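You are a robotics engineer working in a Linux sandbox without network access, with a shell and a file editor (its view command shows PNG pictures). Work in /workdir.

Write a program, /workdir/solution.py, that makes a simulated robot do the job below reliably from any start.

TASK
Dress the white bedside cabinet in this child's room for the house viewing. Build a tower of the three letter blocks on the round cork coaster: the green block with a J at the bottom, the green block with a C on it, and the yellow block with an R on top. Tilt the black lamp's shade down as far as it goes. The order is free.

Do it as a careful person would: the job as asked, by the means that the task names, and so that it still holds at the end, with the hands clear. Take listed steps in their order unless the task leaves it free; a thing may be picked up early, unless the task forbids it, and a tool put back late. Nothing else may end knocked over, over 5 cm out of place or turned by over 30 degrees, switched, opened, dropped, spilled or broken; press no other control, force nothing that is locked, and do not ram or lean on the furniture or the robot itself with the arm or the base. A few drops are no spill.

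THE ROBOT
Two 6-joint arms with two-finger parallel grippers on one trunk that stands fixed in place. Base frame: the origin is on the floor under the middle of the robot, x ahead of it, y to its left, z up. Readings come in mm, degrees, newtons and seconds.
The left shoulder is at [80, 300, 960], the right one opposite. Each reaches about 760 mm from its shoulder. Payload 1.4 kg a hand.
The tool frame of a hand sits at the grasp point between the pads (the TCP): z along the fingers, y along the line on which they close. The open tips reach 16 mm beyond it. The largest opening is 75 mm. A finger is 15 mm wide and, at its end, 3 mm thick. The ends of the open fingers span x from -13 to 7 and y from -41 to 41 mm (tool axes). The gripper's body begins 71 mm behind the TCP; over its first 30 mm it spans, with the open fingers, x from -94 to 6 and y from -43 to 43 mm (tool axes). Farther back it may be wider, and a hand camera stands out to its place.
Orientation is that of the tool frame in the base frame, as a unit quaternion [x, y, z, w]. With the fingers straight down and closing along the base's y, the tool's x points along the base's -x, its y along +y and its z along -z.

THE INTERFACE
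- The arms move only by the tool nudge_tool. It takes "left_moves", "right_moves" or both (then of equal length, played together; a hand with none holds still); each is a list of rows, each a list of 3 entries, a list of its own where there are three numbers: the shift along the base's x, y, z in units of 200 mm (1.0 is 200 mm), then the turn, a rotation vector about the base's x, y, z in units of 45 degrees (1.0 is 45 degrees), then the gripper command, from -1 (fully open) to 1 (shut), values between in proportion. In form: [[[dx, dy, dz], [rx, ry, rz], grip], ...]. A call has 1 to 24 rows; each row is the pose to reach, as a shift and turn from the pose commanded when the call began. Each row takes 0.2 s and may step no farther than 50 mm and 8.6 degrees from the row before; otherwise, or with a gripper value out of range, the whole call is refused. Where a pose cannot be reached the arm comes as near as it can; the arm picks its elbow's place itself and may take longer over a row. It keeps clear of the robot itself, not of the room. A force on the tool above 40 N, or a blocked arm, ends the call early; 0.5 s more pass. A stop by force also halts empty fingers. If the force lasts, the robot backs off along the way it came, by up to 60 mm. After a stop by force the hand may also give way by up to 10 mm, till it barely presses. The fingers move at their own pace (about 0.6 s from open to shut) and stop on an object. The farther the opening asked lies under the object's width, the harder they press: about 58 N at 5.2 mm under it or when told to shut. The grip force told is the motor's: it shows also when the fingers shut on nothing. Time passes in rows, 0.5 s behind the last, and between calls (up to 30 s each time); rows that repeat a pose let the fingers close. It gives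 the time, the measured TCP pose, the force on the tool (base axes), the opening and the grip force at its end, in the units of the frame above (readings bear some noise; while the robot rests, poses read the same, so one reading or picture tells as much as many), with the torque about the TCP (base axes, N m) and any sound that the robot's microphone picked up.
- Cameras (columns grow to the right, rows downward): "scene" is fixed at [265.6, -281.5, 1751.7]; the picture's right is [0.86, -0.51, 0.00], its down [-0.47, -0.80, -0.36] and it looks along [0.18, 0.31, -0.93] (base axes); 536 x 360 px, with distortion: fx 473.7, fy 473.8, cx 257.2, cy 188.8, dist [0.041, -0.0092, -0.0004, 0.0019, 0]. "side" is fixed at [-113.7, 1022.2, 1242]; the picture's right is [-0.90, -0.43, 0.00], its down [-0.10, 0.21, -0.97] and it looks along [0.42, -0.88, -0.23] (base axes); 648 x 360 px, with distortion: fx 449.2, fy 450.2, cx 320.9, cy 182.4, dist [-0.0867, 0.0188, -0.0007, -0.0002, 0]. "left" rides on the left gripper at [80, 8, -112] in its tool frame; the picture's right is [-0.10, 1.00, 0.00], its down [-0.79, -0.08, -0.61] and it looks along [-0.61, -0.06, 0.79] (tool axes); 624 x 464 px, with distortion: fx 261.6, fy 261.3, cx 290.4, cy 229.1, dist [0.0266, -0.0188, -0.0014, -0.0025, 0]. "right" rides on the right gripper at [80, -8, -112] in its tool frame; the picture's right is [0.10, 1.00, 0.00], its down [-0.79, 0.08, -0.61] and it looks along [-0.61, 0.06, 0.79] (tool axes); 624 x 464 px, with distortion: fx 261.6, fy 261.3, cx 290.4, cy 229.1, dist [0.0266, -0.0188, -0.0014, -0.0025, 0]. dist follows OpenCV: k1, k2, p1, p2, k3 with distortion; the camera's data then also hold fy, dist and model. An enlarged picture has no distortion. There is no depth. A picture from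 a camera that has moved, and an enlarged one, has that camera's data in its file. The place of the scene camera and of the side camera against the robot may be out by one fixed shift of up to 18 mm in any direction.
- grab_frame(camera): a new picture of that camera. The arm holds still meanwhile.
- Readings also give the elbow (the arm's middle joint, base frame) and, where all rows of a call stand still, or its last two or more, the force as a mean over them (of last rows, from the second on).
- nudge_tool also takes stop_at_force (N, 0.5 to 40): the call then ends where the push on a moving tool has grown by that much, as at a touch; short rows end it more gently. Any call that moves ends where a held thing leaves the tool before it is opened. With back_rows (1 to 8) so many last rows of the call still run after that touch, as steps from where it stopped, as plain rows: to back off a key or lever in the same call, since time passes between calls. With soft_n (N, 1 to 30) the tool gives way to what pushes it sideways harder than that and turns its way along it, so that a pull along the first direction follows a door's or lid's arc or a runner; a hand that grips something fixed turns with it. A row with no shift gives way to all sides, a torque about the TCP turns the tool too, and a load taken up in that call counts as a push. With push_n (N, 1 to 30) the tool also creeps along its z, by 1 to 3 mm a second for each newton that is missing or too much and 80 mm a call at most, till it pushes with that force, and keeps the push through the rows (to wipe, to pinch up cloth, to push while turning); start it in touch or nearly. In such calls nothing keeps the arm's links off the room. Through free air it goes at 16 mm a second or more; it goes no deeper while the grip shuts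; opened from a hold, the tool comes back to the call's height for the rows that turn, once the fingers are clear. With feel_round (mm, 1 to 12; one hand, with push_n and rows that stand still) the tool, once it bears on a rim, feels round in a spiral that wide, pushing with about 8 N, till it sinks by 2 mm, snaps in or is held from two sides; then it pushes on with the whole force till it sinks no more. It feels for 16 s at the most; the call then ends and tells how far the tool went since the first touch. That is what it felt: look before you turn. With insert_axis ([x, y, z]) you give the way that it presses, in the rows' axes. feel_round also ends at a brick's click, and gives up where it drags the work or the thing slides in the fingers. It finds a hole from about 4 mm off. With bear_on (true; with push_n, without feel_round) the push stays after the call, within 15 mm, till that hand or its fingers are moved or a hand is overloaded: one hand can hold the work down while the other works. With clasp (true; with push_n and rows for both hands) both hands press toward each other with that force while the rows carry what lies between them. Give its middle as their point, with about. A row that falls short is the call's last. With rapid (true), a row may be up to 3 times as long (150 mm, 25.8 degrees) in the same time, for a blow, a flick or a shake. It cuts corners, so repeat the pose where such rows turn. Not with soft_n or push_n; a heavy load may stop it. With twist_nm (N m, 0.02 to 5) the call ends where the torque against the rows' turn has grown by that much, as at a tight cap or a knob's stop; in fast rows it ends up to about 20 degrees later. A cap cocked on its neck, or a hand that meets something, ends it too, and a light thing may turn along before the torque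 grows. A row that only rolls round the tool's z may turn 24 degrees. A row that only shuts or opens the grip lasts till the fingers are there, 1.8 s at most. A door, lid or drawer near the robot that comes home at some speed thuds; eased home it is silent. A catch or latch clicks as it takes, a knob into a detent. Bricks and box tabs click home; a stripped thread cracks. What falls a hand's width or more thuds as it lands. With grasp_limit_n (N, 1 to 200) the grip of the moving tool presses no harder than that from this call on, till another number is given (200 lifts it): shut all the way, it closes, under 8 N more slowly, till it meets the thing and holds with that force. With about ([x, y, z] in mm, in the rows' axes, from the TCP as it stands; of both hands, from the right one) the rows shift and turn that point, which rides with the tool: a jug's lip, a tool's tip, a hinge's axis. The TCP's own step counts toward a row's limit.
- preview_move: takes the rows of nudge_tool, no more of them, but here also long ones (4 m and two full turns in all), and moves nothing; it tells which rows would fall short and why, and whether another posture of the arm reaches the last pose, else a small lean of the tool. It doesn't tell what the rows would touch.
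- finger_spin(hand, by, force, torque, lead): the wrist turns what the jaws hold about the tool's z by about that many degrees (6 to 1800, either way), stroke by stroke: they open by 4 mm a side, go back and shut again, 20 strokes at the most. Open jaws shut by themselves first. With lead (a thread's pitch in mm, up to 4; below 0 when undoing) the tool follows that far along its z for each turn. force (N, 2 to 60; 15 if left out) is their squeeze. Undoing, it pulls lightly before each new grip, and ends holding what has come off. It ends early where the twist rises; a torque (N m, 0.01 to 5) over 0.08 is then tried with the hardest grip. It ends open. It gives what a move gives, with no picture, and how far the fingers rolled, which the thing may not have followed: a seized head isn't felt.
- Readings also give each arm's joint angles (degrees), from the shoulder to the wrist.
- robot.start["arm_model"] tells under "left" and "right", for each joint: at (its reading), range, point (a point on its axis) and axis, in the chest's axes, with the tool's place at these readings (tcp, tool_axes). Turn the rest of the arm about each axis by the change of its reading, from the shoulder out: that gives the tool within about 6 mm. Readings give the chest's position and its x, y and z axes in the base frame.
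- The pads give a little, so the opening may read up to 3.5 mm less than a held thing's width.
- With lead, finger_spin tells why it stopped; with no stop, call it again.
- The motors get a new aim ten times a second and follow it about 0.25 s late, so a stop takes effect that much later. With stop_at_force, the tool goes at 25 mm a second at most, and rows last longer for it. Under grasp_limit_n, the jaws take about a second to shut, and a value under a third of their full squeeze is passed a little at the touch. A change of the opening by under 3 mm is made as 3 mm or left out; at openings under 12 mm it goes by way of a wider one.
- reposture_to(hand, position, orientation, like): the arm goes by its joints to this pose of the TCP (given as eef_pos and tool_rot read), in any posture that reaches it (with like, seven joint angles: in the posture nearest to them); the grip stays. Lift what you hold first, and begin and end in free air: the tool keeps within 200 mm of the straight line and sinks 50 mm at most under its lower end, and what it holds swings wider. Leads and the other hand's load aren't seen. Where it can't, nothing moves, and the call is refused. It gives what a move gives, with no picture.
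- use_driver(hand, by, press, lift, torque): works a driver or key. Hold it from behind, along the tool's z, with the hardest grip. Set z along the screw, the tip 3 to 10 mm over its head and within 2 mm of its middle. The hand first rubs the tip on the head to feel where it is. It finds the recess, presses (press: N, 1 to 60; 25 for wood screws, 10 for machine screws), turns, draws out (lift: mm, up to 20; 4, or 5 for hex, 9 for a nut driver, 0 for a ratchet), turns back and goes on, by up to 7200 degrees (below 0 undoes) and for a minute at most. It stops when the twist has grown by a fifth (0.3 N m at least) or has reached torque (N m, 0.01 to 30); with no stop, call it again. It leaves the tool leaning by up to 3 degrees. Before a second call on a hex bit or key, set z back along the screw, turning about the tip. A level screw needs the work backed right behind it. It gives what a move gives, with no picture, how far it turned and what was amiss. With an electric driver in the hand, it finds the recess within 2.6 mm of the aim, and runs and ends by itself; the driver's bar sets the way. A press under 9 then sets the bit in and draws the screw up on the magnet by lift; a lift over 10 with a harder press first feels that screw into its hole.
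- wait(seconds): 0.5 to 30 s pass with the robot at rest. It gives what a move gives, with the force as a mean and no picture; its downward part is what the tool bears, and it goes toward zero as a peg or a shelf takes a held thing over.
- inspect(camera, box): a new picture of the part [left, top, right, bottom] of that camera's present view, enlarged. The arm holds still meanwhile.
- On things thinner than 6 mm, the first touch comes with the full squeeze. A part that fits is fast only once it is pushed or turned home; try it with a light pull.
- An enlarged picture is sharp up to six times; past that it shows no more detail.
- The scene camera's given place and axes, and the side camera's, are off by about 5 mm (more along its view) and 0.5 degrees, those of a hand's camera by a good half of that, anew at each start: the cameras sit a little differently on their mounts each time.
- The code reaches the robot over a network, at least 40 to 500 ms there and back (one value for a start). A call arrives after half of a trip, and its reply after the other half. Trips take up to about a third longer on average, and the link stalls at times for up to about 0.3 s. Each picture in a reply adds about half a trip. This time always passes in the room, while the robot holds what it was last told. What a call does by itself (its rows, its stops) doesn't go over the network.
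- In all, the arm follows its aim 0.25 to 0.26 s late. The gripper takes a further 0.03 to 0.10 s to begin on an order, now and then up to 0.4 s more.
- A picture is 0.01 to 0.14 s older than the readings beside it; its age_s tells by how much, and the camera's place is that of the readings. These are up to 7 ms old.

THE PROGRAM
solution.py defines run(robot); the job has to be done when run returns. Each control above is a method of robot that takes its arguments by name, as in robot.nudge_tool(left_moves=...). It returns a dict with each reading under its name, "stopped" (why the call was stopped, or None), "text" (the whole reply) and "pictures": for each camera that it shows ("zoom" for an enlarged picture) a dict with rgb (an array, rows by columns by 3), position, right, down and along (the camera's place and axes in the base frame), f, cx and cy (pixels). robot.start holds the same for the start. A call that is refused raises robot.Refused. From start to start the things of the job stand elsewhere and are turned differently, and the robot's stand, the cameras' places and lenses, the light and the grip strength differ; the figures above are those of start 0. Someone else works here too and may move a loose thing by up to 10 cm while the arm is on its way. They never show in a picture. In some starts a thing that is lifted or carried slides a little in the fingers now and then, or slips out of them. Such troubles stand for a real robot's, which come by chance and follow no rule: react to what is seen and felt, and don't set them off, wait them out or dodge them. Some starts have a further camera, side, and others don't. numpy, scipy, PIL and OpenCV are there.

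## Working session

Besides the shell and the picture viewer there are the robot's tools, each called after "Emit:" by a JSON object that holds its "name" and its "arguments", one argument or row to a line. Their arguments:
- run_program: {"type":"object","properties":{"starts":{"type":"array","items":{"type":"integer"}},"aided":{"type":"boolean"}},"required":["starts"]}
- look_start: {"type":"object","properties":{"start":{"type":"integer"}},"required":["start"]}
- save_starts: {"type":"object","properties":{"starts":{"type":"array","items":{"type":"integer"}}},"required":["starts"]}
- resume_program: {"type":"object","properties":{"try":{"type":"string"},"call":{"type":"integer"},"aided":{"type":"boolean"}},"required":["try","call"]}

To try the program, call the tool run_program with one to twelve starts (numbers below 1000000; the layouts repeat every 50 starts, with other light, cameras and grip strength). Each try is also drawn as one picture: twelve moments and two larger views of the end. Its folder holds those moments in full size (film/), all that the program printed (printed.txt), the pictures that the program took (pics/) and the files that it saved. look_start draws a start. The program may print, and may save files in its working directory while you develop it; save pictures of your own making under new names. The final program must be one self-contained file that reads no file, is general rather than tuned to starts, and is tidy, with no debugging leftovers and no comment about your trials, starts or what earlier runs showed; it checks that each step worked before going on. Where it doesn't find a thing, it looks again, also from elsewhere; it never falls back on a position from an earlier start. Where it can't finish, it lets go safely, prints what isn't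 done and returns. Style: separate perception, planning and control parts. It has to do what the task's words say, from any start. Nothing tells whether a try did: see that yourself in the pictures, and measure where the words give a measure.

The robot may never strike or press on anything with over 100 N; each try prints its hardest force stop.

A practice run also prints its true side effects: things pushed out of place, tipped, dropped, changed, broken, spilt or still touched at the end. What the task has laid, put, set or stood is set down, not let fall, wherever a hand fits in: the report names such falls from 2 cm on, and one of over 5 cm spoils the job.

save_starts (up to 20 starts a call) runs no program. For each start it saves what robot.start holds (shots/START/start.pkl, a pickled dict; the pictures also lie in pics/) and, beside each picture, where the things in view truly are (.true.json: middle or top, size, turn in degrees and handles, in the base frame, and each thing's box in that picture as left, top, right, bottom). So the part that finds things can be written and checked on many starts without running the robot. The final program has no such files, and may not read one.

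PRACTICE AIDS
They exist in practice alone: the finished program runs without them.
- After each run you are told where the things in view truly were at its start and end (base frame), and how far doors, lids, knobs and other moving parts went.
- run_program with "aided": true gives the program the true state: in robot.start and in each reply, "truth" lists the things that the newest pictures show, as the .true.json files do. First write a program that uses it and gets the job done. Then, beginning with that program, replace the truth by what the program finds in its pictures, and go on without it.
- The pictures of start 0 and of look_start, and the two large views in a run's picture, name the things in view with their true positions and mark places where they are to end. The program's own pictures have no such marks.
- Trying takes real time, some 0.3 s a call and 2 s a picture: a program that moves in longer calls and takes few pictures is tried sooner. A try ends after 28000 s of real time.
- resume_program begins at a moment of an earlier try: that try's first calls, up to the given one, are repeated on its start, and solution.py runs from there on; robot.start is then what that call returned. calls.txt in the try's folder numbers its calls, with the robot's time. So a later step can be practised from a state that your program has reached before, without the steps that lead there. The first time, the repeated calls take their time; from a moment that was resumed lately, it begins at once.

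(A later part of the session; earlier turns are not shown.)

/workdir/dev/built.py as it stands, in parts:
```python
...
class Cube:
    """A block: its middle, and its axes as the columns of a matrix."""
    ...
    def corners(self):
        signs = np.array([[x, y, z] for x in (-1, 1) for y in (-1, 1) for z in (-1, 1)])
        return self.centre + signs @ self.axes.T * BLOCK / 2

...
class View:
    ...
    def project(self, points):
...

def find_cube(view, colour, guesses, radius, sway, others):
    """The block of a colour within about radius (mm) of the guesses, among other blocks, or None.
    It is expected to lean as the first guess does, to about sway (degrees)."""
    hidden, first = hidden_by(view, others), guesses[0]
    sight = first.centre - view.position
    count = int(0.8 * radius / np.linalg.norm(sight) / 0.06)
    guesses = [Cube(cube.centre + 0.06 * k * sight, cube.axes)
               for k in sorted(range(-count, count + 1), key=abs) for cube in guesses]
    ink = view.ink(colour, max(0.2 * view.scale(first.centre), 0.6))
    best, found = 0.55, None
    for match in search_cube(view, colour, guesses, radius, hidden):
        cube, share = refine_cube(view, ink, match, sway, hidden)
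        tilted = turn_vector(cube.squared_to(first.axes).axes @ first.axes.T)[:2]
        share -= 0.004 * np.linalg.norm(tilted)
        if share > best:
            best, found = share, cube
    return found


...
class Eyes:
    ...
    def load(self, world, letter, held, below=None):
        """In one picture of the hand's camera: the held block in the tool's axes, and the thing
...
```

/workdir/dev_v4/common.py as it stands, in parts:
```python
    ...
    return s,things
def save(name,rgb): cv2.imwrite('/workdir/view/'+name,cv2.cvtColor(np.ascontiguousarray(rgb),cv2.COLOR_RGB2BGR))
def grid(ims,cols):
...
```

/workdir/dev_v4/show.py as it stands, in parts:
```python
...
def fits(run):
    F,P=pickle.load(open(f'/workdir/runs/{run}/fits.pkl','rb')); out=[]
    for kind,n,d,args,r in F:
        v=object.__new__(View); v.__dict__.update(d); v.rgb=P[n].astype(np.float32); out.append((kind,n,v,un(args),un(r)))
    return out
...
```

Emit:
{"name": "run_program", "arguments": {
  "starts": [302,303,308,310,311,312,313,314],
  "aided": true
}}

```text
start 302: the program ran to its end; ended at 243 s after 185 calls; force stops 0; side effects: none; picture: runs/034_start302/film.png
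truly, at the start (base frame, mm): letter block middle [472.0, 119.0, 737.0], turned -99.0 degrees; coaster top [575.0, 58.0, 726.0], turned 34.0 degrees; letter block middle [616.0, 205.0, 737.0], turned -52.0 degrees; letter block middle [409.0, -46.0, 737.0], turned -170.0 degrees; lamp shade middle [547.0, -50.0, 1045.0], turned to 33.0 degrees (shut -30.0, open 35.0); desk lamp middle [560.0, -145.0, 871.0], turned -82.0 degrees; lamp switch middle [559.0, -141.0, 1037.0], turned to 90.0 degrees (shut 0.0, open 90.0); coaster middle [575.0, 58.0, 723.0], turned 34.0 degrees
truly, at the end (base frame, mm): letter block middle [574.0, 56.0, 743.0], turned -130.0 degrees; coaster top [575.0, 58.0, 726.0], turned 34.0 degrees; letter block middle [575.0, 56.0, 777.0], turned -130.0 degrees; letter block middle [576.0, 55.0, 811.0], turned -158.0 degrees; lamp shade middle [548.0, -52.0, 984.0], turned to -30.0 degrees (shut -30.0, open 35.0); coaster middle [575.0, 58.0, 723.0], turned 34.0 degrees; desk lamp middle [560.0, -145.0, 871.0], turned -82.0 degrees; lamp switch middle [554.0, -102.0, 1063.0], turned to 90.0 degrees (shut 0.0, open 90.0)
truly, parts that move: lamp shade turns from -30 (shut) to 35 (open) degrees: 33 at the start, -30 to 33 on the way, -30 at the end; lamp switch turns from 0 (shut) to 90 (open) degrees: 90 at the start, 90 to 90 on the way, 90 at the end; cabinet left door turns from 0 (shut) to 105 (open) degrees: 0 at the start, 0 to 0 on the way, 0 at the end; tide pools book cover turns from 0 (shut) to 180 (open) degrees: -0 at the start, -0 to -0 on the way, -0 at the end; cabinet right door turns from 0 (shut) to 105 (open) degrees: 0 at the start, 0 to 0 on the way, 0 at the end
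MODE ['lose', 'R', 46, 90, 0, 0]
Looking again: harness: block lost.
The tower stands and the shade is down.

start 303: the program ran to its end; ended at 263 s after 178 calls; force stops 0; side effects: none; picture: runs/034_start303/film.png
truly, at the start (base frame, mm): letter block middle [382.0, 171.0, 737.0], turned 107.0 degrees; coaster top [488.0, -22.0, 726.0], turned -75.0 degrees; letter block middle [599.0, 212.0, 737.0], turned 157.0 degrees; letter block middle [364.0, -48.0, 737.0], turned 7.0 degrees; lamp shade middle [497.0, -100.0, 1045.0], turned to 33.0 degrees (shut -30.0, open 35.0); desk lamp middle [510.0, -195.0, 871.0], turned -82.0 degrees; lamp switch middle [509.0, -191.0, 1037.0], turned to 90.0 degrees (shut 0.0, open 90.0); coaster middle [488.0, -22.0, 723.0], turned -75.0 degrees
truly, at the end (base frame, mm): letter block middle [488.0, -22.0, 743.0], turned 40.0 degrees; coaster top [488.0, -22.0, 726.0], turned -75.0 degrees; letter block middle [489.0, -24.0, 777.0], turned 70.0 degrees; letter block middle [490.0, -25.0, 811.0], turned -10.0 degrees; lamp shade middle [501.0, -102.0, 984.0], turned to -30.0 degrees (shut -30.0, open 35.0); desk lamp middle [512.0, -195.0, 871.0], turned -83.0 degrees; lamp switch middle [507.0, -152.0, 1063.0], turned to 90.0 degrees (shut 0.0, open 90.0); coaster middle [488.0, -22.0, 723.0], turned -75.0 degrees
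truly, parts that move: lamp shade turns from -30 (shut) to 35 (open) degrees: 33 at the start, -30 to 33 on the way, -30 at the end; lamp switch turns from 0 (shut) to 90 (open) degrees: 90 at the start, 90 to 90 on the way, 90 at the end; cabinet left door turns from 0 (shut) to 105 (open) degrees: 0 at the start, 0 to 0 on the way, 0 at the end; tide pools book cover turns from 0 (shut) to 180 (open) degrees: -0 at the start, -0 to -0 on the way, -0 at the end; cabinet right door turns from 0 (shut) to 105 (open) degrees: 0 at the start, 0 to 0 on the way, 0 at the end
MODE ['lose', 'C', 56, 150, 0, 0]
Looking again: harness: block lost.
The tower stands and the shade is down.

start 308: the program ran to its end; ended at 274 s after 215 calls; force stops 0; side effects: none; picture: runs/034_start308/film.png
truly, at the start (base frame, mm): letter block middle [478.0, 224.0, 737.0], turned 4.0 degrees; coaster top [500.0, 60.0, 726.0], turned -90.0 degrees; letter block middle [585.0, 81.0, 737.0], turned 163.0 degrees; letter block middle [474.0, -40.0, 737.0], turned -167.0 degrees; lamp shade middle [547.0, -100.0, 1045.0], turned to 33.0 degrees (shut -30.0, open 35.0); desk lamp middle [560.0, -195.0, 871.0], turned -82.0 degrees; lamp switch middle [559.0, -191.0, 1037.0], turned to 90.0 degrees (shut 0.0, open 90.0); coaster middle [500.0, 60.0, 723.0], turned -90.0 degrees
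truly, at the end (base frame, mm): letter block middle [500.0, 58.0, 743.0], turned -25.0 degrees; coaster top [500.0, 59.0, 726.0], turned -90.0 degrees; letter block middle [499.0, 57.0, 777.0], turned 155.0 degrees; letter block middle [499.0, 58.0, 811.0], turned 156.0 degrees; lamp shade middle [550.0, -102.0, 984.0], turned to -30.0 degrees (shut -30.0, open 35.0); desk lamp middle [561.0, -195.0, 871.0], turned -83.0 degrees; coaster middle [500.0, 59.0, 723.0], turned -90.0 degrees; lamp switch middle [556.0, -151.0, 1063.0], turned to 90.0 degrees (shut 0.0, open 90.0)
truly, parts that move: lamp shade turns from -30 (shut) to 35 (open) degrees: 33 at the start, -30 to 33 on the way, -30 at the end; lamp switch turns from 0 (shut) to 90 (open) degrees: 90 at the start, 90 to 90 on the way, 90 at the end; cabinet left door turns from 0 (shut) to 105 (open) degrees: 0 at the start, 0 to 0 on the way, 0 at the end; cabinet right door turns from 0 (shut) to 105 (open) degrees: 0 at the start, 0 to 0 on the way, 0 at the end
MODE ['lose', 'J', 54, 90, 0, 0]
Looking again: harness: block lost.
Looking again: C is not where it was.
The tower stands and the shade is down.

start 310: the program ran to its end; ended at 220 s after 190 calls; force stops 0; side effects: none; picture: runs/034_start310/film.png
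truly, at the start (base frame, mm): letter block middle [420.0, 197.0, 737.0], turned -109.0 degrees; coaster top [526.0, 93.0, 726.0], turned -23.0 degrees; letter block middle [648.0, 171.0, 737.0], turned -115.0 degrees; letter block middle [455.0, -51.0, 737.0], turned -39.0 degrees; lamp shade middle [547.0, -100.0, 1045.0], turned to 33.0 degrees (shut -30.0, open 35.0); desk lamp middle [560.0, -195.0, 871.0], turned -82.0 degrees; lamp switch middle [559.0, -191.0, 1037.0], turned to 90.0 degrees (shut 0.0, open 90.0); coaster middle [526.0, 93.0, 723.0], turned -23.0 degrees
truly, at the end (base frame, mm): letter block middle [526.0, 91.0, 743.0], turned -115.0 degrees; coaster top [526.0, 93.0, 726.0], turned -23.0 degrees; letter block middle [528.0, 90.0, 777.0], turned -115.0 degrees; letter block middle [527.0, 90.0, 811.0], turned -25.0 degrees; lamp shade middle [550.0, -103.0, 984.0], turned to -30.0 degrees (shut -30.0, open 35.0); coaster middle [526.0, 93.0, 723.0], turned -23.0 degrees; desk lamp middle [562.0, -195.0, 871.0], turned -83.0 degrees; lamp switch middle [556.0, -152.0, 1063.0], turned to 90.0 degrees (shut 0.0, open 90.0)
truly, parts that move: lamp shade turns from -30 (shut) to 35 (open) degrees: 33 at the start, -30 to 33 on the way, -30 at the end; lamp switch turns from 0 (shut) to 90 (open) degrees: 90 at the start, 90 to 90 on the way, 90 at the end; cabinet left door turns from 0 (shut) to 105 (open) degrees: 0 at the start, 0 to 0 on the way, 0 at the end; cabinet right door turns from 0 (shut) to 105 (open) degrees: 0 at the start, 0 to 0 on the way, 0 at the end
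MODE ['lose', 'R', 58, 180, 0, 20]
Looking again: harness: block lost.
The tower stands and the shade is down.

start 311: the program ran to its end; ended at 255 s after 208 calls; force stops 0; side effects: none; picture: runs/034_start311/film.png
truly, at the start (base frame, mm): letter block middle [434.0, 162.0, 737.0], turned -157.0 degrees; coaster top [493.0, -10.0, 726.0], turned -122.0 degrees; letter block middle [546.0, 135.0, 737.0], turned -95.0 degrees; letter block middle [390.0, -47.0, 737.0], turned 179.0 degrees; lamp shade middle [547.0, -150.0, 1045.0], turned to 33.0 degrees (shut -30.0, open 35.0); desk lamp middle [560.0, -245.0, 871.0], turned -82.0 degrees; lamp switch middle [559.0, -241.0, 1037.0], turned to 90.0 degrees (shut 0.0, open 90.0); coaster middle [493.0, -10.0, 723.0], turned -122.0 degrees
truly, at the end (base frame, mm): letter block middle [493.0, -11.0, 743.0], turned -130.0 degrees; coaster top [493.0, -10.0, 726.0], turned -122.0 degrees; letter block middle [493.0, -14.0, 777.0], turned -148.0 degrees; letter block middle [493.0, -15.0, 811.0], turned -148.0 degrees; lamp shade middle [548.0, -152.0, 984.0], turned to -30.0 degrees (shut -30.0, open 35.0); desk lamp middle [561.0, -245.0, 871.0], turned -82.0 degrees; lamp switch middle [555.0, -201.0, 1063.0], turned to 90.0 degrees (shut 0.0, open 90.0); coaster middle [493.0, -10.0, 723.0], turned -122.0 degrees
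truly, parts that move: lamp shade turns from -30 (shut) to 35 (open) degrees: 33 at the start, -30 to 33 on the way, -30 at the end; lamp switch turns from 0 (shut) to 90 (open) degrees: 90 at the start, 90 to 90 on the way, 90 at the end; cabinet left door turns from 0 (shut) to 105 (open) degrees: 0 at the start, 0 to 0 on the way, 0 at the end; cabinet right door turns from 0 (shut) to 105 (open) degrees: 0 at the start, 0 to 0 on the way, 0 at the end; tide pools book cover turns from 0 (shut) to 180 (open) degrees: -0 at the start, -0 to -0 on the way, -0 at the end
MODE ['lose', 'C', 62, 60, 0, 40]
Looking again: J is not where it was.
Looking again: harness: block lost.
The tower stands and the shade is down.

start 312: the program ran to its end; ended at 608 s after 484 calls; force stops 0; side effects: none; picture: runs/034_start312/film.png
truly, at the start (base frame, mm): letter block middle [612.0, 183.0, 737.0], turned -106.0 degrees; coaster top [620.0, 31.0, 726.0], turned 99.0 degrees; letter block middle [710.0, 132.0, 737.0], turned -150.0 degrees; letter block middle [463.0, -60.0, 737.0], turned 170.0 degrees; lamp shade middle [597.0, -100.0, 1045.0], turned to 33.0 degrees (shut -30.0, open 35.0); desk lamp middle [610.0, -195.0, 871.0], turned -82.0 degrees; lamp switch middle [609.0, -191.0, 1037.0], turned to 90.0 degrees (shut 0.0, open 90.0); coaster middle [620.0, 31.0, 723.0], turned 99.0 degrees
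truly, at the end (base frame, mm): letter block middle [601.0, 42.0, 743.0], turned -125.0 degrees; coaster top [617.0, 32.0, 726.0], turned 98.0 degrees; letter block middle [681.0, 29.0, 740.0], turned 169.0 degrees; letter block middle [463.0, -60.0, 737.0], turned 170.0 degrees; lamp shade middle [597.0, -102.0, 984.0], turned to -30.0 degrees (shut -30.0, open 35.0); desk lamp middle [610.0, -195.0, 871.0], turned -82.0 degrees; lamp switch middle [604.0, -151.0, 1063.0], turned to 90.0 degrees (shut 0.0, open 90.0); coaster middle [617.0, 32.0, 723.0], turned 98.0 degrees
truly, parts that move: lamp shade turns from -30 (shut) to 35 (open) degrees: 33 at the start, -30 to 33 on the way, -30 at the end; lamp switch turns from 0 (shut) to 90 (open) degrees: 90 at the start, 90 to 90 on the way, 90 at the end; cabinet left door turns from 0 (shut) to 105 (open) degrees: 0 at the start, 0 to 0 on the way, 0 at the end; cabinet right door turns from 0 (shut) to 105 (open) degrees: 0 at the start, 0 to 0 on the way, 0 at the end; tide pools book cover turns from 0 (shut) to 180 (open) degrees: -0 at the start, -0 to -0 on the way, -0 at the end
MODE ['lose', 'C', 47, 0, 0, 0]
Looking again: harness: block lost.
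Looking again: C is not where it was.
Looking again: C is not where it was.
Looking again: C is not where it was.
Looking again: C is not where it was.
Looking again: C is not where it was.
Looking again: C is not where it was.
Looking again: C is not where it was.
Looking again: C is not where it was.
Looking again: C is not where it was.
Looking again: C is not where it was.
Looking again: C is not where it was.
Looking again: C is not where it was.
Looking again: C is not where it was.
Not done: block J is not in the tower; block C is not in the tower; block R is not in the tower.

start 313: the program ran to its end; ended at 527 s after 446 calls; force stops 0; side effects: none; picture: runs/034_start313/film.png
truly, at the start (base frame, mm): letter block middle [553.0, 197.0, 737.0], turned 114.0 degrees; coaster top [487.0, 60.0, 726.0], turned 67.0 degrees; letter block middle [708.0, 94.0, 737.0], turned 10.0 degrees; letter block middle [449.0, -89.0, 737.0], turned -99.0 degrees; lamp shade middle [597.0, -100.0, 1045.0], turned to 33.0 degrees (shut -30.0, open 35.0); desk lamp middle [610.0, -195.0, 871.0], turned -82.0 degrees; lamp switch middle [609.0, -191.0, 1037.0], turned to 90.0 degrees (shut 0.0, open 90.0); coaster middle [487.0, 60.0, 723.0], turned 67.0 degrees
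truly, at the end (base frame, mm): letter block middle [487.0, 60.0, 743.0], turned 148.0 degrees; coaster top [487.0, 60.0, 726.0], turned 67.0 degrees; letter block middle [487.0, 59.0, 777.0], turned -32.0 degrees; letter block middle [486.0, -2.0, 740.0], turned -177.0 degrees; lamp shade middle [600.0, -103.0, 984.0], turned to -30.0 degrees (shut -30.0, open 35.0); coaster middle [487.0, 60.0, 723.0], turned 67.0 degrees; desk lamp middle [611.0, -195.0, 871.0], turned -83.0 degrees; lamp switch middle [606.0, -152.0, 1063.0], turned to 90.0 degrees (shut 0.0, open 90.0)
truly, parts that move: lamp shade turns from -30 (shut) to 35 (open) degrees: 33 at the start, -30 to 33 on the way, -30 at the end; lamp switch turns from 0 (shut) to 90 (open) degrees: 90 at the start, 90 to 90 on the way, 90 at the end; cabinet left door turns from 0 (shut) to 105 (open) degrees: 0 at the start, 0 to 0 on the way, 0 at the end; cabinet right door turns from 0 (shut) to 105 (open) degrees: 0 at the start, 0 to 0 on the way, 0 at the end; tide pools book cover turns from 0 (shut) to 180 (open) degrees: -0 at the start, -0 to -0 on the way, -0 at the end
, 54, 270, 0, 0]
Looking again: J is not where it was.
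Looking again: harness: block lost.
Looking again: R is not where it was.
Looking again: R is not where it was.
Looking again: R is not where it was.
Looking again: R is not where it was.
Looking again: R is not where it was.
Looking again: R is not where it was.
Looking again: R is not where it was.
Looking again: R is not where it was.
Looking again: R is not where it was.
Looking again: R is not where it was.
Looking again: R is not where it was.
Looking again: R is not where it was.
Looking again: R is not where it was.
Looking again: R is not where it was.
Looking again: R is not where it was.
Not done: block R is not in the tower.

start 314: the program ran to its end; ended at 295 s after 210 calls; force stops 0; side effects: none; picture: runs/034_start314/film.png
truly, at the start (base frame, mm): letter block middle [490.0, 112.0, 737.0], turned 47.0 degrees; coaster top [559.0, -23.0, 726.0], turned -93.0 degrees; letter block middle [663.0, 71.0, 737.0], turned 46.0 degrees; letter block middle [419.0, -91.0, 737.0], turned 25.0 degrees; lamp shade middle [547.0, -150.0, 1045.0], turned to 33.0 degrees (shut -30.0, open 35.0); desk lamp middle [560.0, -245.0, 871.0], turned -82.0 degrees; lamp switch middle [559.0, -241.0, 1037.0], turned to 90.0 degrees (shut 0.0, open 90.0); coaster middle [559.0, -23.0, 723.0], turned -93.0 degrees
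truly, at the end (base frame, mm): letter block middle [557.0, -15.0, 743.0], turned 54.0 degrees; coaster top [556.0, -14.0, 726.0], turned -93.0 degrees; letter block middle [556.0, -15.0, 777.0], turned 55.0 degrees; letter block middle [558.0, -15.0, 811.0], turned 56.0 degrees; lamp shade middle [547.0, -152.0, 984.0], turned to -30.0 degrees (shut -30.0, open 35.0); lamp switch middle [554.0, -201.0, 1063.0], turned to 90.0 degrees (shut 0.0, open 90.0); desk lamp middle [560.0, -245.0, 871.0], turned -82.0 degrees; coaster middle [556.0, -14.0, 723.0], turned -93.0 degrees
truly, parts that move: lamp shade turns from -30 (shut) to 35 (open) degrees: 33 at the start, -30 to 33 on the way, -30 at the end; lamp switch turns from 0 (shut) to 90 (open) degrees: 90 at the start, 90 to 90 on the way, 90 at the end; cabinet left door turns from 0 (shut) to 105 (open) degrees: 0 at the start, 0 to 0 on the way, 0 at the end; cabinet right door turns from 0 (shut) to 105 (open) degrees: 0 at the start, 0 to 0 on the way, 0 at the end
MODE ['lose', 'J', 58, 200, 0, 30]
Looking again: harness: block lost.
Looking again: C is not where it was.
The tower stands and the shade is down.
```

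```bash
cd /workdir/runs; awk '/HARNESS/{f=1} f' 034_start312/out.txt | grep -v " move \| open \|cal=\| letter\| lamp " | cut -c1-230 | head -64; echo ......; awk '/HARNESS/{f=1} f' 034_start313/out.txt | grep -v " move \| open \|cal=\| letter\| lamp " | cut -c1-230 | head -44
```

```text
[ 50    66s] HARNESS sets C at [660.4  21.2 767.9]
[ 56    78s] LET_GO
Looking again: harness: block lost.
[ 62    89s] SURVEY
[ 66    95s]      coaster [613.8  22.4 743.7] q 0.91
[ 67    95s]      cube yellow Cube([456.4 -68.1 764.9] yaw -10.2 lean 0.4) q (0.90, 0.41)
[ 68    95s]      cube green Cube([604.   30.2 768.5] yaw -29.1 lean 0.2) q (0.81, 0.28, 0.19, 0.13)
[ 69    95s]      cube green Cube([672.2  19.4 765.9] yaw -11.2 lean 1.2) q (0.56, 0.56, 0.52, 0.15, 0.10)
[ 70    95s]   search scene top 744.86 co [610.8  21.8 750.9] {J: Cube([604.3  30.2 767.9] yaw -29.1 lean 0.0), R: Cube([457.2 -68.1 761.9] yaw -10.2 lean 0.0), C: Cube([673.7  19.7 761.9] yaw -11.2 lean 0.0)} Lamp([ 603.9 -202.3 
[ 71    95s]      cube yellow Cube([453.5 -65.1 759.8] yaw -10.6 lean 0.3) q (0.94, 0.46, 0.31, 0.28)
[ 71    95s]     calib R ([-3.7  3.  -2. ], [ 0.2  0.3 -0.4])
[ 72    95s]      cube green Cube([603.   31.9 768.3] yaw -28.6 lean 0.1) q (0.88, 0.29)
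[ 72    95s]    miss J ([-1.3  1.7  0.4], [ 0.1 -0.1  0.5])
[ 73    95s]      coaster [610.   22.5 751.1] q 0.74
[ 73    95s]      cube green Cube([603.1  31.8 768.3] yaw -28.6 lean 0.2) q (0.86, 0.38)
[ 73    95s]   tower True ([-6.7  9.   0. ]) (-28.62)
[ 73    95s] TRANSFER Transfer(letter='C', grasp=array([665.6,  21.3, 769.9, -11.2,  55. ]), opening=60.0, yaw=np.float64(-28.615637725523435), place=None)
[ 78   108s]      cube green None q ()
[ 78   108s]    miss C None
Looking again: C is not where it was.
[ 78   108s] SURVEY
[ 85   119s]      coaster [613.7  22.4 744.1] q 0.89
[ 86   119s]      cube yellow Cube([456.5 -68.1 764.4] yaw -10.3 lean 0.5) q (0.90, 0.41, 0.34)
[ 87   119s]      cube green Cube([670.4  19.  770. ] yaw -11.7 lean 0.9) q (0.56, 0.52, 0.42, 0.28)
[ 88   119s]      cube green Cube([604.4  30.3 767.8] yaw -29.1 lean 0.2) q (0.81, 0.30, 0.28, 0.28)
[ 89   119s]   search scene top 744.86 co [610.9  21.8 750.9] {J: Cube([604.4  30.3 767.9] yaw -29.1 lean 0.0), C: Cube([673.6  19.6 761.9] yaw -11.7 lean 0.0), R: Cube([457.1 -68.2 761.9] yaw -10.3 lean 0.0)} Lamp([ 603.9 -202.3 
[ 90   119s]      cube yellow Cube([455.5 -69.6 762.3] yaw -10.4 lean 0.1) q (0.94, 0.31, 0.30)
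[ 90   119s]     calib R ([-1.6 -1.4  0.4], [-0.1 -0.  -0.2])
[ 91   119s]      cube green Cube([603.3  31.3 768.1] yaw -28.7 lean 0.1) q (0.87, 0.44)
[ 91   119s]    miss J ([-1.   1.1  0.3], [ 0.1 -0.1  0.4])
[ 92   119s]      coaster [610.4  21.7 750.9] q 0.74
[ 92   119s]      cube green Cube([603.4  31.3 768.1] yaw -28.6 lean 0.2) q (0.86, 0.29)
[ 92   119s]   tower True ([-6.6  9.   0. ]) (-28.62)
[ 92   119s] TRANSFER Transfer(letter='C', grasp=array([665.5,  21.2, 769.9, -11.7,  55. ]), opening=60.0, yaw=np.float64(-28.616785108050085), place=None)
[ 97   131s]      cube green None q ()
[ 97   131s]    miss C None
Looking again: C is not where it was.
[ 97   131s] SURVEY
[103   141s]      coaster [613.7  22.4 744. ] q 0.89
[104   141s]      cube yellow Cube([456.5 -68.1 764.7] yaw -10.2 lean 0.4) q (0.90, 0.41)
[105   141s]      cube green Cube([670.9  19.1 768.9] yaw -11.6 lean 1.0) q (0.56, 0.55, 0.41, 0.27)
[106   141s]      cube green Cube([604.2  30.2 768.2] yaw -29.1 lean 0.2) q (0.82, 0.29, 0.28, 0.25)
[107   141s]   search scene top 744.86 co [610.9  21.8 750.9] {J: Cube([604.3  30.3 767.9] yaw -29.1 lean 0.0), C: Cube([673.6  19.6 761.9] yaw -11.6 lean 0.0), R: Cube([457.2 -68.1 761.9] yaw -10.2 lean 0.0)} Lamp([ 603.9 -202.3 
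[108   141s]      cube yellow Cube([458.8 -66.2 761.8] yaw -10.0 lean 0.1) q (0.93, 0.31, 0.29)
[108   141s]     calib R ([ 1.7  2.  -0. ], [-0.   0.1  0.2])
[109   141s]      cube green Cube([603.1  31.7 768.1] yaw -28.6 lean 0.2) q (0.86, 0.23)
[109   141s]    miss J ([-1.3  1.5  0.2], [ 0.1 -0.1  0.5])
[110   141s]      coaster [610.   22.5 751. ] q 0.74
[110   141s]      cube green Cube([603.3  31.6 768. ] yaw -28.6 lean 0.2) q (0.85, 0.38)
[110   141s]   tower True ([-6.7  9.1  0. ]) (-28.60)
[110   141s] TRANSFER Transfer(letter='C', grasp=array([665.6,  21.3, 769.9, -11.6,  55. ]), opening=60.0, yaw=np.float64(-28.598433998890183), place=None)
[115   153s]      cube green None q ()
[115   153s]    miss C None
Looking again: C is not where it was.
[115   153s] SURVEY
[121   163s]      coaster [613.7  22.4 744.1] q 0.89
[122   163s]      cube yellow Cube([456.6 -68.1 764.1] yaw -10.3 lean 0.5) q (0.90, 0.42, 0.36)
[123   163s]      cube green Cube([676.5  19.4 762. ] yaw -12.6 lean 0.7) q (0.55, 0.29)
[124   163s]      cube green Cube([604.3  30.3 768. ] yaw -29.1 lean 0.2) q (0.81, 0.28, 0.26, 0.25)
[125   163s]   search scene top 744.86 co [610.9  21.8 750.9] {J: Cube([604.4  30.3 767.9] yaw -29.1 lean 0.0), C: Cube([676.6  19.4 761.9] yaw -12.6 lean 0.0), R: Cube([457.1 -68.1 761.9] yaw -10.3 lean 0.0)} Lamp([ 603.9 -202.3 
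[126   163s]      cube yellow Cube([457.3 -68.4 761.8] yaw -10.1 lean 0.0) q (0.92, 0.45, 0.31, 0.27)
[126   163s]     calib R ([ 0.2 -0.2 -0. ], [-0.  -0.   0.1])
[127   163s]      cube green Cube([602.8  32.5 768.5] yaw -28.5 lean 0.1) q (0.87, 0.41)
[127   163s]    miss J ([-1.6  2.2  0.6], [ 0.  -0.1  0.5])
......
[108   129s] HARNESS sets R at [490.1  -6.7 749.5]
[113   141s] LET_GO
Looking again: harness: block lost.
[119   151s] SURVEY
[123   157s]      coaster [490.5  47.6 730.8] q 0.81
[124   157s]      cube green Cube([490.   47.6 748.4] yaw -32.3 lean 0.4) q (0.64, 0.35, 0.31, 0.19)
[125   157s]      cube green Cube([484.   62.9 782. ] yaw -40.5 lean 0.3) q (0.87, 0.87, 0.63, 0.37, 0.11)
[126   157s]      cube green None q (0.07, 0.07, 0.00, 0.00, 0.00)
[126   157s]      cube yellow Cube([490.3 -16.5 743.2] yaw 0.1 lean 0.3) q (0.66, 0.66, 0.66, 0.39, 0.33)
[127   157s]   search scene top 726.45 co [490.1  47.2 732.5] {R: Cube([490.2 -16.6 743.5] yaw 0.1 lean 0.0), C: Cube([483.7  62.6 783.5] yaw -40.5 lean 0.0), J: Cube([483.8  61.9 749.5] yaw -29.9 lean 0.0)} Lamp([ 613.7 -204.7  7
[128   157s]      cube green Cube([484.   68.5 780.7] yaw -40.2 lean 0.3) q (0.90, 0.90, 0.46, 0.26)
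[128   157s]     calib C ([ 0.3  5.9 -2.8], [-0.3 -0.1  0.3])
[129   157s]      cube green Cube([489.8  46.7 749.3] yaw -32.5 lean 0.5) q (0.96, 0.16)
[129   157s]    miss J ([  6.1 -15.2  -0.2], [ 0.1  0.5 -2.6])
[130   157s]      coaster [490.9  45.3 731.9] q 0.74
[130   157s]    miss coaster ([ 0.8 -2.  -0.6], [0. 0. 0.])
[131   157s]      coaster [490.8  45.5 732. ] q 0.74
[131   157s]      cube green Cube([489.6  47.1 749.5] yaw -32.5 lean 0.6) q (0.96, 0.00)
[131   157s]      cube green Cube([483.9  62.2 783.2] yaw -40.2 lean 0.5) q (0.90, 0.47)
[131   157s]   tower True ([-0.6  0.8  0. ], [-6.2 15.9  0. ]) (-32.50, -40.25)
[131   157s] TRANSFER Transfer(letter='C', grasp=array([480.4,  66.3, 791.5, -40.2,  25. ]), opening=60.0, yaw=np.float64(-32.50088636482014), place=None)
[134   166s]      cube green Cube([485.2  61.  784.2] yaw -40.9 lean 0.5) q (1.00, 1.00, 0.68, 0.68, 0.51)
[134   166s]    miss C ([ 2.  -2.9  0.8], [-0.3  0.3 -0.6])
[134   166s]     calib C ([ 2.  -2.9  0.8], [-0.3  0.3 -0.6])
[139   171s]      cube green Cube([483.3  63.3 783.9] yaw -40.4 lean 0.2) q (1.00, 0.65, 0.65, 0.44, 0.30)
[139   171s]    miss C ([ 0.1 -0.6  0.5], [-0.1  0.1 -0.2])
[139   171s]     calib C ([ 0.1 -0.6  0.5], [-0.1  0.1 -0.2])
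[142   175s]      cube green Cube([483.2  63.5 783. ] yaw -40.5 lean 0.2) q (0.99, 0.62, 0.52, 0.36, 0.29)
[142   175s]    miss C ([-0.1 -0.4 -0.4], [-0.1  0.2 -0.3])
[142   175s]     calib C ([-0.1 -0.4 -0.4], [-0.1  0.2 -0.3])
[146   180s]      cube green Cube([485.   65.1 808.5] yaw -40.6 lean 1.0) q (0.98, 0.98, 0.98, 0.98, 0.54)
[146   180s] STACK
[149   183s]      cube green Cube([488.6  48.4 808.6] yaw -32.5 lean 0.9) q (0.94, 0.94, 0.94, 0.94, 0.80)
[149   183s]      cube green Cube([489.3  48.8 750. ] yaw -32.2 lean 0.3) q (1.00, 1.00, 1.00)
[149   183s]    miss J ([-0.2  0.8  0.6], [0.  0.3 0.3])
[149   183s]     calib J ([-0.2  0.8  0.6], [0.  0.3 0.3])
[152   186s]      cube green Cube([489.4  47.5 791.1] yaw -32.3 lean 1.0) q (0.96, 0.96, 0.80, 0.65, 0.41)
[152   186s]      cube green Cube([489.8  48.5 749.1] yaw -32.3 lean 0.3) q (1.00, 1.00, 1.00, 0.62)
[152   186s]    miss J ([ 0.3  0.5 -0.4], [-0.   0.3  0.2])
[152   186s]     calib J ([ 0.3  0.5 -0.4], [-0.   0.3  0.2])
[154   189s]      cube green Cube([490.4  47.2 783.3] yaw -32.5 lean 0.8) q (0.96, 0.96, 0.79, 0.78, 0.69)
[154   189s]      cube green Cube([489.8  48.4 749.2] yaw -32.5 lean 0.3) q (1.00, 1.00, 1.00, 0.67)
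[154   189s]    miss J ([ 0.4  0.4 -0.2], [-0.2  0.1  0. ])
[154   189s]     calib J ([ 0.4  0.4 -0.2], [-0.2  0.1  0. ])
```

```bash
cd /workdir/dev; cat > atcall.py <<'EOF'
"""atcall.py OUT RUNDIR:call,call ... : the pictures taken at those calls, with fitted cubes"""
import sys,pickle,numpy as np,cv2,built as B
t=[]
for a in sys.argv[2:]:
    d,calls=a.split(':'); F,P=pickle.load(open(f'/workdir/runs/{d}/fits.pkl','rb'))
    for n in map(int,calls.split(',')):
        n=min(P,key=lambda k:abs(k-n)); im=P[n][...,::-1].copy()
        for kind,m,dd,args,r in F:
            if m==n and kind=='find_cube':
                v=object.__new__(B.View); v.__dict__.update(dd)
                for c,col in ((args[1][0],(255,0,0)),(r,(0,0,255))):
                    if c is None: continue
                    for p in v.project(B.Cube(c[1],c[2]).corners()): cv2.circle(im,tuple(np.rint(p).astype(int)),4,col,-1)
        k=min(400/im.shape[1],300/im.shape[0]); im=cv2.resize(im,None,fx=k,fy=k,interpolation=cv2.INTER_AREA)
        c=np.zeros((300,400,3),np.uint8); c[:im.shape[0],:im.shape[1]]=im; cv2.putText(c,f'{d[9:]} {n}',(4,16),0,0.55,(0,0,255),2); t.append(c)
while len(t)%3: t.append(np.zeros((300,400,3),np.uint8))
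cv2.imwrite('/workdir/view/'+sys.argv[1],np.vstack([np.hstack(t[i:i+3]) for i in range(0,len(t),3)]))
EOF
cd ../runs; for s in 312 313; do grep -B1 "is not where" 034_start$s/out.txt | grep miss | head -5 | cut -c1-100; done
```

```text
[ 78   108s]    miss C None
[ 97   131s]    miss C None
[115   153s]    miss C None
[133   175s]    miss C None
[152   198s]    miss C None
[ 13    17s]    miss J None
[163   203s]    miss R None
[179   221s]    miss R None
[195   240s]    miss R None
[212   259s]    miss R None
```

```bash
cd /workdir; ls; ls dev; wc -l dev/p*.py; cat dev/build.sh
```

```text
__pycache__
dev
dev_v1
dev_v2
dev_v3
dev_v4
final_run020.py
final_run024.py
pics
runs
shots
solution.py
start0
view
__pycache__
aimstat.py
atcall.py
build.sh
built.py
calstat.py
cat.sh
common.py
endseq.py
extremes.py
f1.py
hooks.py
l1.py
lampall.py
lampparts.py
lampseq.py
lampstat.py
lampzoom.py
letters.py
lp2.py
mini.py
mj.py
mkharness.py
mock.py
p1_head.py
p2a_view.py
p2b_find.py
p2c_eyes.py
p3_plan.py
p3b_choose.py
p4_control.py
p5_job.py
replay.py
replay2.py
s1.py
s10.py
s11.py
s12.py
s13.py
s14.py
s15.py
s2.py
s3.py
s4.py
s5.py
s6.py
s7.py
s8.py
s9.py
show.py
slide.py
solution_dev_keep.py
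sum.py
t1.py
t10.py
t11.py
t2.py
t3.py
t4.py
t5.py
t6.py
t7.py
t8.py
t9.py
tidy1.py
tidy2.py
tidy3.py
towers.py
unused.py
vis.py
  232 dev/p1_head.py
  212 dev/p2a_view.py
  236 dev/p2b_find.py
  197 dev/p2c_eyes.py
  234 dev/p3_plan.py
  209 dev/p3b_choose.py
   91 dev/p4_control.py
  364 dev/p5_job.py
 1775 total
#!/bin/bash
# build.sh final | dev
cd /workdir/dev
cat p1_head.py p2a_view.py p2b_find.py p2c_eyes.py p3_plan.py p3b_choose.py p4_control.py p5_job.py > /workdir/dev/built.py
if [ "$1" = final ]; then cp built.py ../solution.py; else cat built.py hooks.py > ../solution.py; fi
python -m py_compile ../solution.py && wc -l ../solution.py
```

```bash
cd /workdir/dev; cat p5_job.py
```

```text
# ======================================================================================
# The job
# ======================================================================================

# Poses before the robot from which the hand's camera overlooks the top.
LOOKOUTS = np.array([(360, 320, 930, -35, 50), (400, 330, 950, -60, 45), (350, 220, 900, -10, 45),
                     (330, 120, 880, -25, 50)], float)
MOST_STEPS = 24
TOWER_LEAN, ASIDE_LEAN = 4.0, 24.0  # how far a block may lean as it is let go
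SHADE_DOUBT = 7.0  # how far off a measured elevation of the shade may be
TOUCH_FORCE = 22.0  # N; more than the joints' friction shows in free air


@dataclass
class Load:
    """The block in the fingers: its pose in the tool's axes, and where it was taken."""
    letter: str
    held: Cube
    origin: Cube


class Job:
    """Builds the tower, tilts the shade, and looks everything over when a step fails."""

    def __init__(self, robot):
        self.hand, self.idle_hand = Hand(robot, "left"), Hand(robot, "right")
        self.arm, self.eyes = self.hand.arm, Eyes(robot, self.hand)
        self.failures = (Trouble, robot.Refused)
        self.world, self.load = World(), None
        self.shade_pressed = False  # whether the shade has been felt at its stop
        self.dead_ends = 0  # how often no way was found to go on with the tower
        self.gate = 14.0  # a thing seen farther than this from its place has been moved

    def run(self):
        """Gives what is left undone."""
        self.idle_hand.move(shifted(self.idle_hand.pose, (-70, -100, 40)))  # out of the view
        surveyed = False
        for step in range(MOST_STEPS):
            try:
                self.clear_hand()
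                if not surveyed:
                    self.survey()
                    if not self.undone():
                        return []
                if self.world.built() < len(TOWER) and self.dead_ends < 3 and step < MOST_STEPS - 4:
                    self.move_block()
                elif not self.shade_down():
                    self.tilt_shade()
                elif self.undone():
                    break
                surveyed = bool(self.undone())
            except self.failures as trouble:
                print(f"Looking again: {trouble}.")
                surveyed = False
        return self.give_up()

    def shade_down(self):
        return self.shade_pressed and self.world.lamp.elevation < Lamp.LOWEST + 2 * SHADE_DOUBT

    def undone(self):
        tasks = [f"block {letter} is not in the tower" for letter in TOWER[self.world.built():]]
        return tasks + ([] if self.shade_down() else ["the shade is not all the way down"])

    def give_up(self):
        """Sets down what is held and withdraws the hand. Gives what is left undone."""
        for way_out in (self.clear_hand, self.set_down_below, lambda: self.travel(LOOKOUTS[0])):
            try:
                way_out()
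            except self.failures as trouble:
                print(f"While giving up: {trouble}.")
        return self.undone() or ["the last check did not pass"]

    # ---- Moving

    def go(self, goal, within, **options):
        stopped = self.hand.settle(goal, within, **options)
        if stopped:
            raise Trouble(f"the arm was stopped ({stopped})")

    def travel(self, goal):
        held = self.load and self.load.held
        path = plan_path(self.arm, self.world, self.hand.pose, goal, self.hand.opening, held)
        if path is None:
            raise Trouble("there is no clear way for the hand")
        for pose in path:
            self.go(pose, 5.0)

    # ---- Looking the things over

    def survey(self):
        """Finds all things anew, from as many lookouts as it takes, and calibrates the arm."""
        found, registered = World(self.eyes.top, outline=self.world.outline), False
        for lookout in LOOKOUTS if self.world.lamp else LOOKOUTS[:2]:
            self.travel(lookout)
            if found.missing():
                self.eyes.search("scene", found, self.world)
            self.world.lamp = found.lamp or self.world.lamp
            if self.register(found) or self.register(self.world):
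                registered = True
                if found.missing():
                    self.eyes.search("left", found, self.world)
                if not found.missing() and self.eyes.measure_tower(found, found.built(doubt=12.0)):
                    break
        if found.missing() and "side" in self.eyes.lenses:
            self.eyes.search("side", found, self.world)
        if found.missing() or not registered:
            raise Trouble("not found: " + ", ".join(found.missing() or ["a block to go by"]))
        if found.outline is None:
            found.note_outline()
        self.world = found

    def register(self, world):
        """Calibrates the arm on any block of a world. Tells whether that was possible."""
        letters = [name for name in self.eyes.in_sight(world) if name != "coaster"]
        radii = (18, 75) if self.arm.sightings else (75,)
        return any(self.confirm(world, letter, self.eyes.block("left", world, letter, radius))
                   for radius in radii for letter in letters)

    def confirm(self, world, name, seen):
        """Calibrates the arm on a thing, if a second thing is then seen in its place."""
        if seen is None or seen.angle_to(world.as_cube(name)) > 15:
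            return False
        self.calibrate(world, name, seen)
        if any(self.in_place(world, other, self.eyes.thing(world, other))
               for other in self.eyes.in_sight(world) if other != name):
            return True
        self.arm.forget_sighting()
        return False

    def calibrate(self, world, name, seen):
        known = world.as_cube(name)
        weight = float(name != "coaster" and known.lean < 1)
        self.arm.calibrate(self.hand.reading, seen, known, [1, 1, 1, weight, weight, weight])

    def in_place(self, world, name, seen):
        known = world.as_cube(name)
        return (seen is not None and np.linalg.norm(seen.centre - known.centre) < self.gate
                and seen.angle_to(known) < self.gate / 2)

    def take_sighting(self, name, seen):
        """Calibrates the arm on a thing that is where it was; else it has been moved."""
        if self.in_place(self.world, name, seen):
            self.calibrate(self.world, name, seen)
        elif not self.confirm(self.world, name, seen):
            self.gate += 3.0 * (seen is not None)
            raise Trouble(f"{name} is not where it was")

    # ---- Blocks

    def move_block(self):
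        transfer = next_transfer(self.arm, self.world)
        if transfer is None:
            self.dead_ends += 1
            raise Trouble("the next block cannot be reached")
        if not self.reach_round(transfer):
            return
        self.lift(transfer.letter)
        if transfer.place is None:
            self.stack(transfer.yaw)
        else:
            self.set_aside(transfer.place, transfer.yaw)

    def reach_round(self, transfer):
        """Brings the fingers round a block in stages, looking at it each time.
        Gives False if the grasp is better planned anew: where the looks show it to be tight,
        or the block to lean, which the fixed cameras hardly show."""
        letter, grasp = transfer.letter, transfer.grasp

        def room():
            return slack(self.arm, self.world.without(letter), grasp, transfer.opening)[0]

        least_room = min(room() - 4.0, 0.0)
        self.hand.set_opening(transfer.opening)
        self.travel(backed(grasp, BACK_OFF))
        for look in range(8):
            seen = self.eyes.block("left", self.world, letter, 22 if look else 32)
            if not look and seen is not None and seen.lean > self.world.blocks[letter].lean + 7:
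                self.world = self.world.with_block(letter, seen)
                return False
            self.take_sighting(letter, seen)
            miss = (grasp - self.hand.pose)[:3] @ tool_axes(grasp)
            aside, ahead = np.hypot(miss[0], miss[1]), miss[2]
            if aside < 3.0 and abs(ahead) < 3.0:
                return True
            if room() < least_room:
                self.go(backed(grasp, BACK_OFF), 6.0, step=12.0)
                return False
            distance = ahead if aside > 6 and ahead > 20 else 28.0 if ahead > 38 else 0.0
            self.hand.settle(backed(grasp, distance), 2.0, step=12.0, stop_at_force=TOUCH_FORCE)
        raise Trouble(f"the fingers do not get round {letter}")

    def lift(self, letter):
        """Shuts the fingers on the block between them and lifts it."""
        known = self.world.blocks[letter]
        self.hand.set_opening(0.0)
        squared = Cube.upright(known.centre, self.hand.pose[3])
        self.load = Load(letter, squared.relative_to(*self.hand.place), known)
        self.world = self.world.without(letter)
        self.check_grip()
        self.go(shifted(self.hand.pose, LIFT * UP), 5.0, step=12.0)
        self.look_at_load()

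    def check_grip(self):
        if not BLOCK - 6 < self.hand.opening < 1.5 * BLOCK:
            raise Trouble(f"{self.load.letter} is not in the fingers")

    def look_at_load(self, below=None):
        """Measures how the block lies in the fingers, and the thing under it."""
        self.check_grip()
        held, support = self.eyes.load(self.world, self.load.letter, self.load.held, below)
        if held is None:
            raise Trouble(f"{self.load.letter} is not seen in the fingers")
        self.load.held = held
        if below is not None:
            self.take_sighting(below, support)

    def release_aim(self, place, yaw, most_lean):
        letter, held = self.load.letter, self.load.held
        return choose_release(self.arm, self.world, letter, held, place, yaw, most_lean)

    def carry_over(self, place, yaw, most_lean):
        """Brings the held block over a place. Gives the azimuth and the lean to leave it at."""
        aim = self.release_aim(place, yaw, most_lean)
        if aim is None:
            raise Trouble(f"{self.load.letter} cannot be set down as it is held")
        self.travel(shifted(release_pose(self.load.held, place, *aim), LIFT * UP))
        return aim

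    def stack(self, yaw):
        """Lowers the held block onto its seat in stages, looking at both each time."""
        letter = self.load.letter
        seat, below = self.world.seat(letter), (("coaster",) + TOWER)[TOWER.index(letter)]
        aim, planned, last_gap = None, self.load.held, np.inf
        for look in range(14):
            if aim is None or self.load.held.angle_to(planned) > 4:
                aim, planned = self.carry_over(seat, yaw, TOWER_LEAN), self.load.held
            else:
                goal = release_pose(self.load.held, seat, *aim)
                aside, gap = level_distance(goal, self.hand.pose), (self.hand.pose - goal)[2]
                lined_up = aside < 2.2 + 0.17 * look
                if lined_up and (gap < 0.8 or last_gap - 0.3 < gap < 3.0):
                    break
                last_gap = gap
                if gap < 13 and (lined_up or (gap > 2.5 and aside < 6)):
                    stopped = self.hand.move(shifted(goal, -1.5 * UP), step=4.0)
                else:
                    stopped = self.hand.settle(shifted(goal, 7.0 * UP), 1.2, step=8.0)
                if stopped:
                    raise Trouble(f"the arm was stopped ({stopped})")
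            self.look_at_load(below)
        else:
            raise Trouble(f"{letter} does not come to rest on its seat")
        self.let_go(seat)
        if not self.eyes.measure_tower(self.world, TOWER.index(letter) + 1):
            raise Trouble(f"{letter} is not seen in the tower")

    def set_aside(self, place, yaw):
        """Sets the held block down on the bare top."""
        self.set_down(place, self.carry_over(place, yaw, ASIDE_LEAN))

    def set_down_below(self):
        """The last resort: sets a block that is still held down on what is right below it."""
        if self.load is not None:
            x, y, _ = self.load.held.placed_at(*self.hand.place).centre
            self.set_down(np.array([x, y, self.world.top + BLOCK / 2]), (self.hand.pose[3], 0.0))

    def set_down(self, place, aim):
        """Lowers the held block to a place, or until something bears it, and lets go."""
        goal = shifted(release_pose(self.load.held, place, *aim), -3.0 * UP)
        self.hand.settle(goal, 4.0, step=6.0, stop_at_force=TOUCH_FORCE)
        self.let_go(place)

    def let_go(self, place):
        """Opens the fingers and draws them back from the block."""
        yaw = self.load.held.placed_at(*self.hand.place).yaw
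        self.world = self.world.with_block(self.load.letter, Cube.upright(place, yaw))
        self.load = None
        self.hand.set_opening(WORK_OPENING)
        self.go(backed(self.hand.pose, BACK_OFF), 6.0, step=10.0)

    def clear_hand(self):
        """After a failed step: puts back what the fingers hold, or leaves a dropped block be."""
        if self.load is None:
            return
        self.hand.set_opening(0.0)
        if self.hand.opening < BLOCK - 6:
            self.load = None
            self.go(backed(shifted(self.hand.pose, 10 * UP), 30), 6.0)
            self.hand.set_opening(WORK_OPENING)
            return
        origin = self.load.origin
        for place in [origin.centre, *free_places(self.world, self.load.letter, origin.centre)]:
            if self.release_aim(place, origin.yaw, ASIDE_LEAN) is not None:
                self.set_aside(place, origin.yaw)
                return
        raise Trouble("there is no place for the held block")

    # ---- The shade

    def look_at_shade(self, elevation):
        """Measures the shade's elevation; while it is not seen, the expected one stands in."""
        expected = replace(self.world.lamp, elevation=elevation)
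        self.world.lamp = self.eyes.lamp("scene", expected, shade_only=True) or expected
        return self.world.lamp.elevation

    def tilt_shade(self):
        """Presses the shade down to its stop with the shut fingers, and sees that it stays."""
        aim = pressing_aim(self.arm, self.world)
        if aim is None:
            raise Trouble("the shade cannot be reached")
        self.hand.set_opening(0.0)
        self.travel(waiting_pose(self.world.lamp, aim))
        lamp = self.eyes.lamp("scene", self.world.lamp)
        if lamp is None or level_distance(lamp.hinge, self.world.lamp.hinge) > 10:
            raise Trouble("the lamp is not where it was")
        self.world.lamp = lamp
        try:
            lowest = self.press_shade(lamp, aim)
        finally:
            away = STAND_OFF * self.world.lamp.shade_axes()[2]
            self.hand.settle(shifted(self.hand.pose, away), 6.0)
        lamp = self.eyes.lamp("scene", self.world.lamp)
        if lamp is None or lamp.elevation > min(lowest + 4, Lamp.LOWEST + SHADE_DOUBT):
            raise Trouble("the shade is not at its stop")
        self.shade_pressed = True

    def press_shade(self, lamp, aim):
        """Follows the shade down, the last part in small steps, until it stands still and holds
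        the hand back. Gives its elevation then. Friction alone can halt it just short of its
        stop, so one firmer stroke follows, too short to shove the lamp away."""
        reached = self.press(lamp, aim, lamp.elevation + 12, min(lamp.elevation, -20.0))
        seen, resisted, missed = self.look_at_shade(reached), 0.0, 0.0
        while seen > Lamp.LOWEST - SHADE_DOUBT and resisted < np.clip(seen - Lamp.LOWEST, 3.5, 7.0):
            last, start = seen, reached
            step = np.clip(last - Lamp.LOWEST - SHADE_DOUBT, 2.0, 20.0)
            reached = self.press(lamp, aim, start, start - step)
            seen = self.look_at_shade(max(last + reached - start, Lamp.LOWEST))
            if seen < last - 0.6:
                resisted = missed = 0.0
            elif reached > start - step / 2:
                resisted += step
            else:
                missed += step
            if missed > 18:
                raise Trouble("the fingers have lost the shade")
        self.press(lamp, aim, reached, reached - np.clip(seen - Lamp.LOWEST + 4, 3.0, 8.0))
        return seen

    def press(self, lamp, aim, first, last):
        """Moves the fingers round the hinge between two elevations. Gives the one they reach."""
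        poses = pressing_arc(lamp, aim, first, last)
        for part in np.array_split(poses, len(poses) // Hand.MOST_ROWS + 1):
            stopped = self.hand.follow(part)
            if stopped:
                raise Trouble(f"the arm was stopped ({stopped})")
        return touched_elevation(replace(lamp, elevation=last), aim, self.hand.pose)


def run(robot):
    undone = Job(robot).run()
    if undone:
        print("Not done: " + "; ".join(undone) + ".")
    else:
        print("The tower stands and the shade is down.")
```

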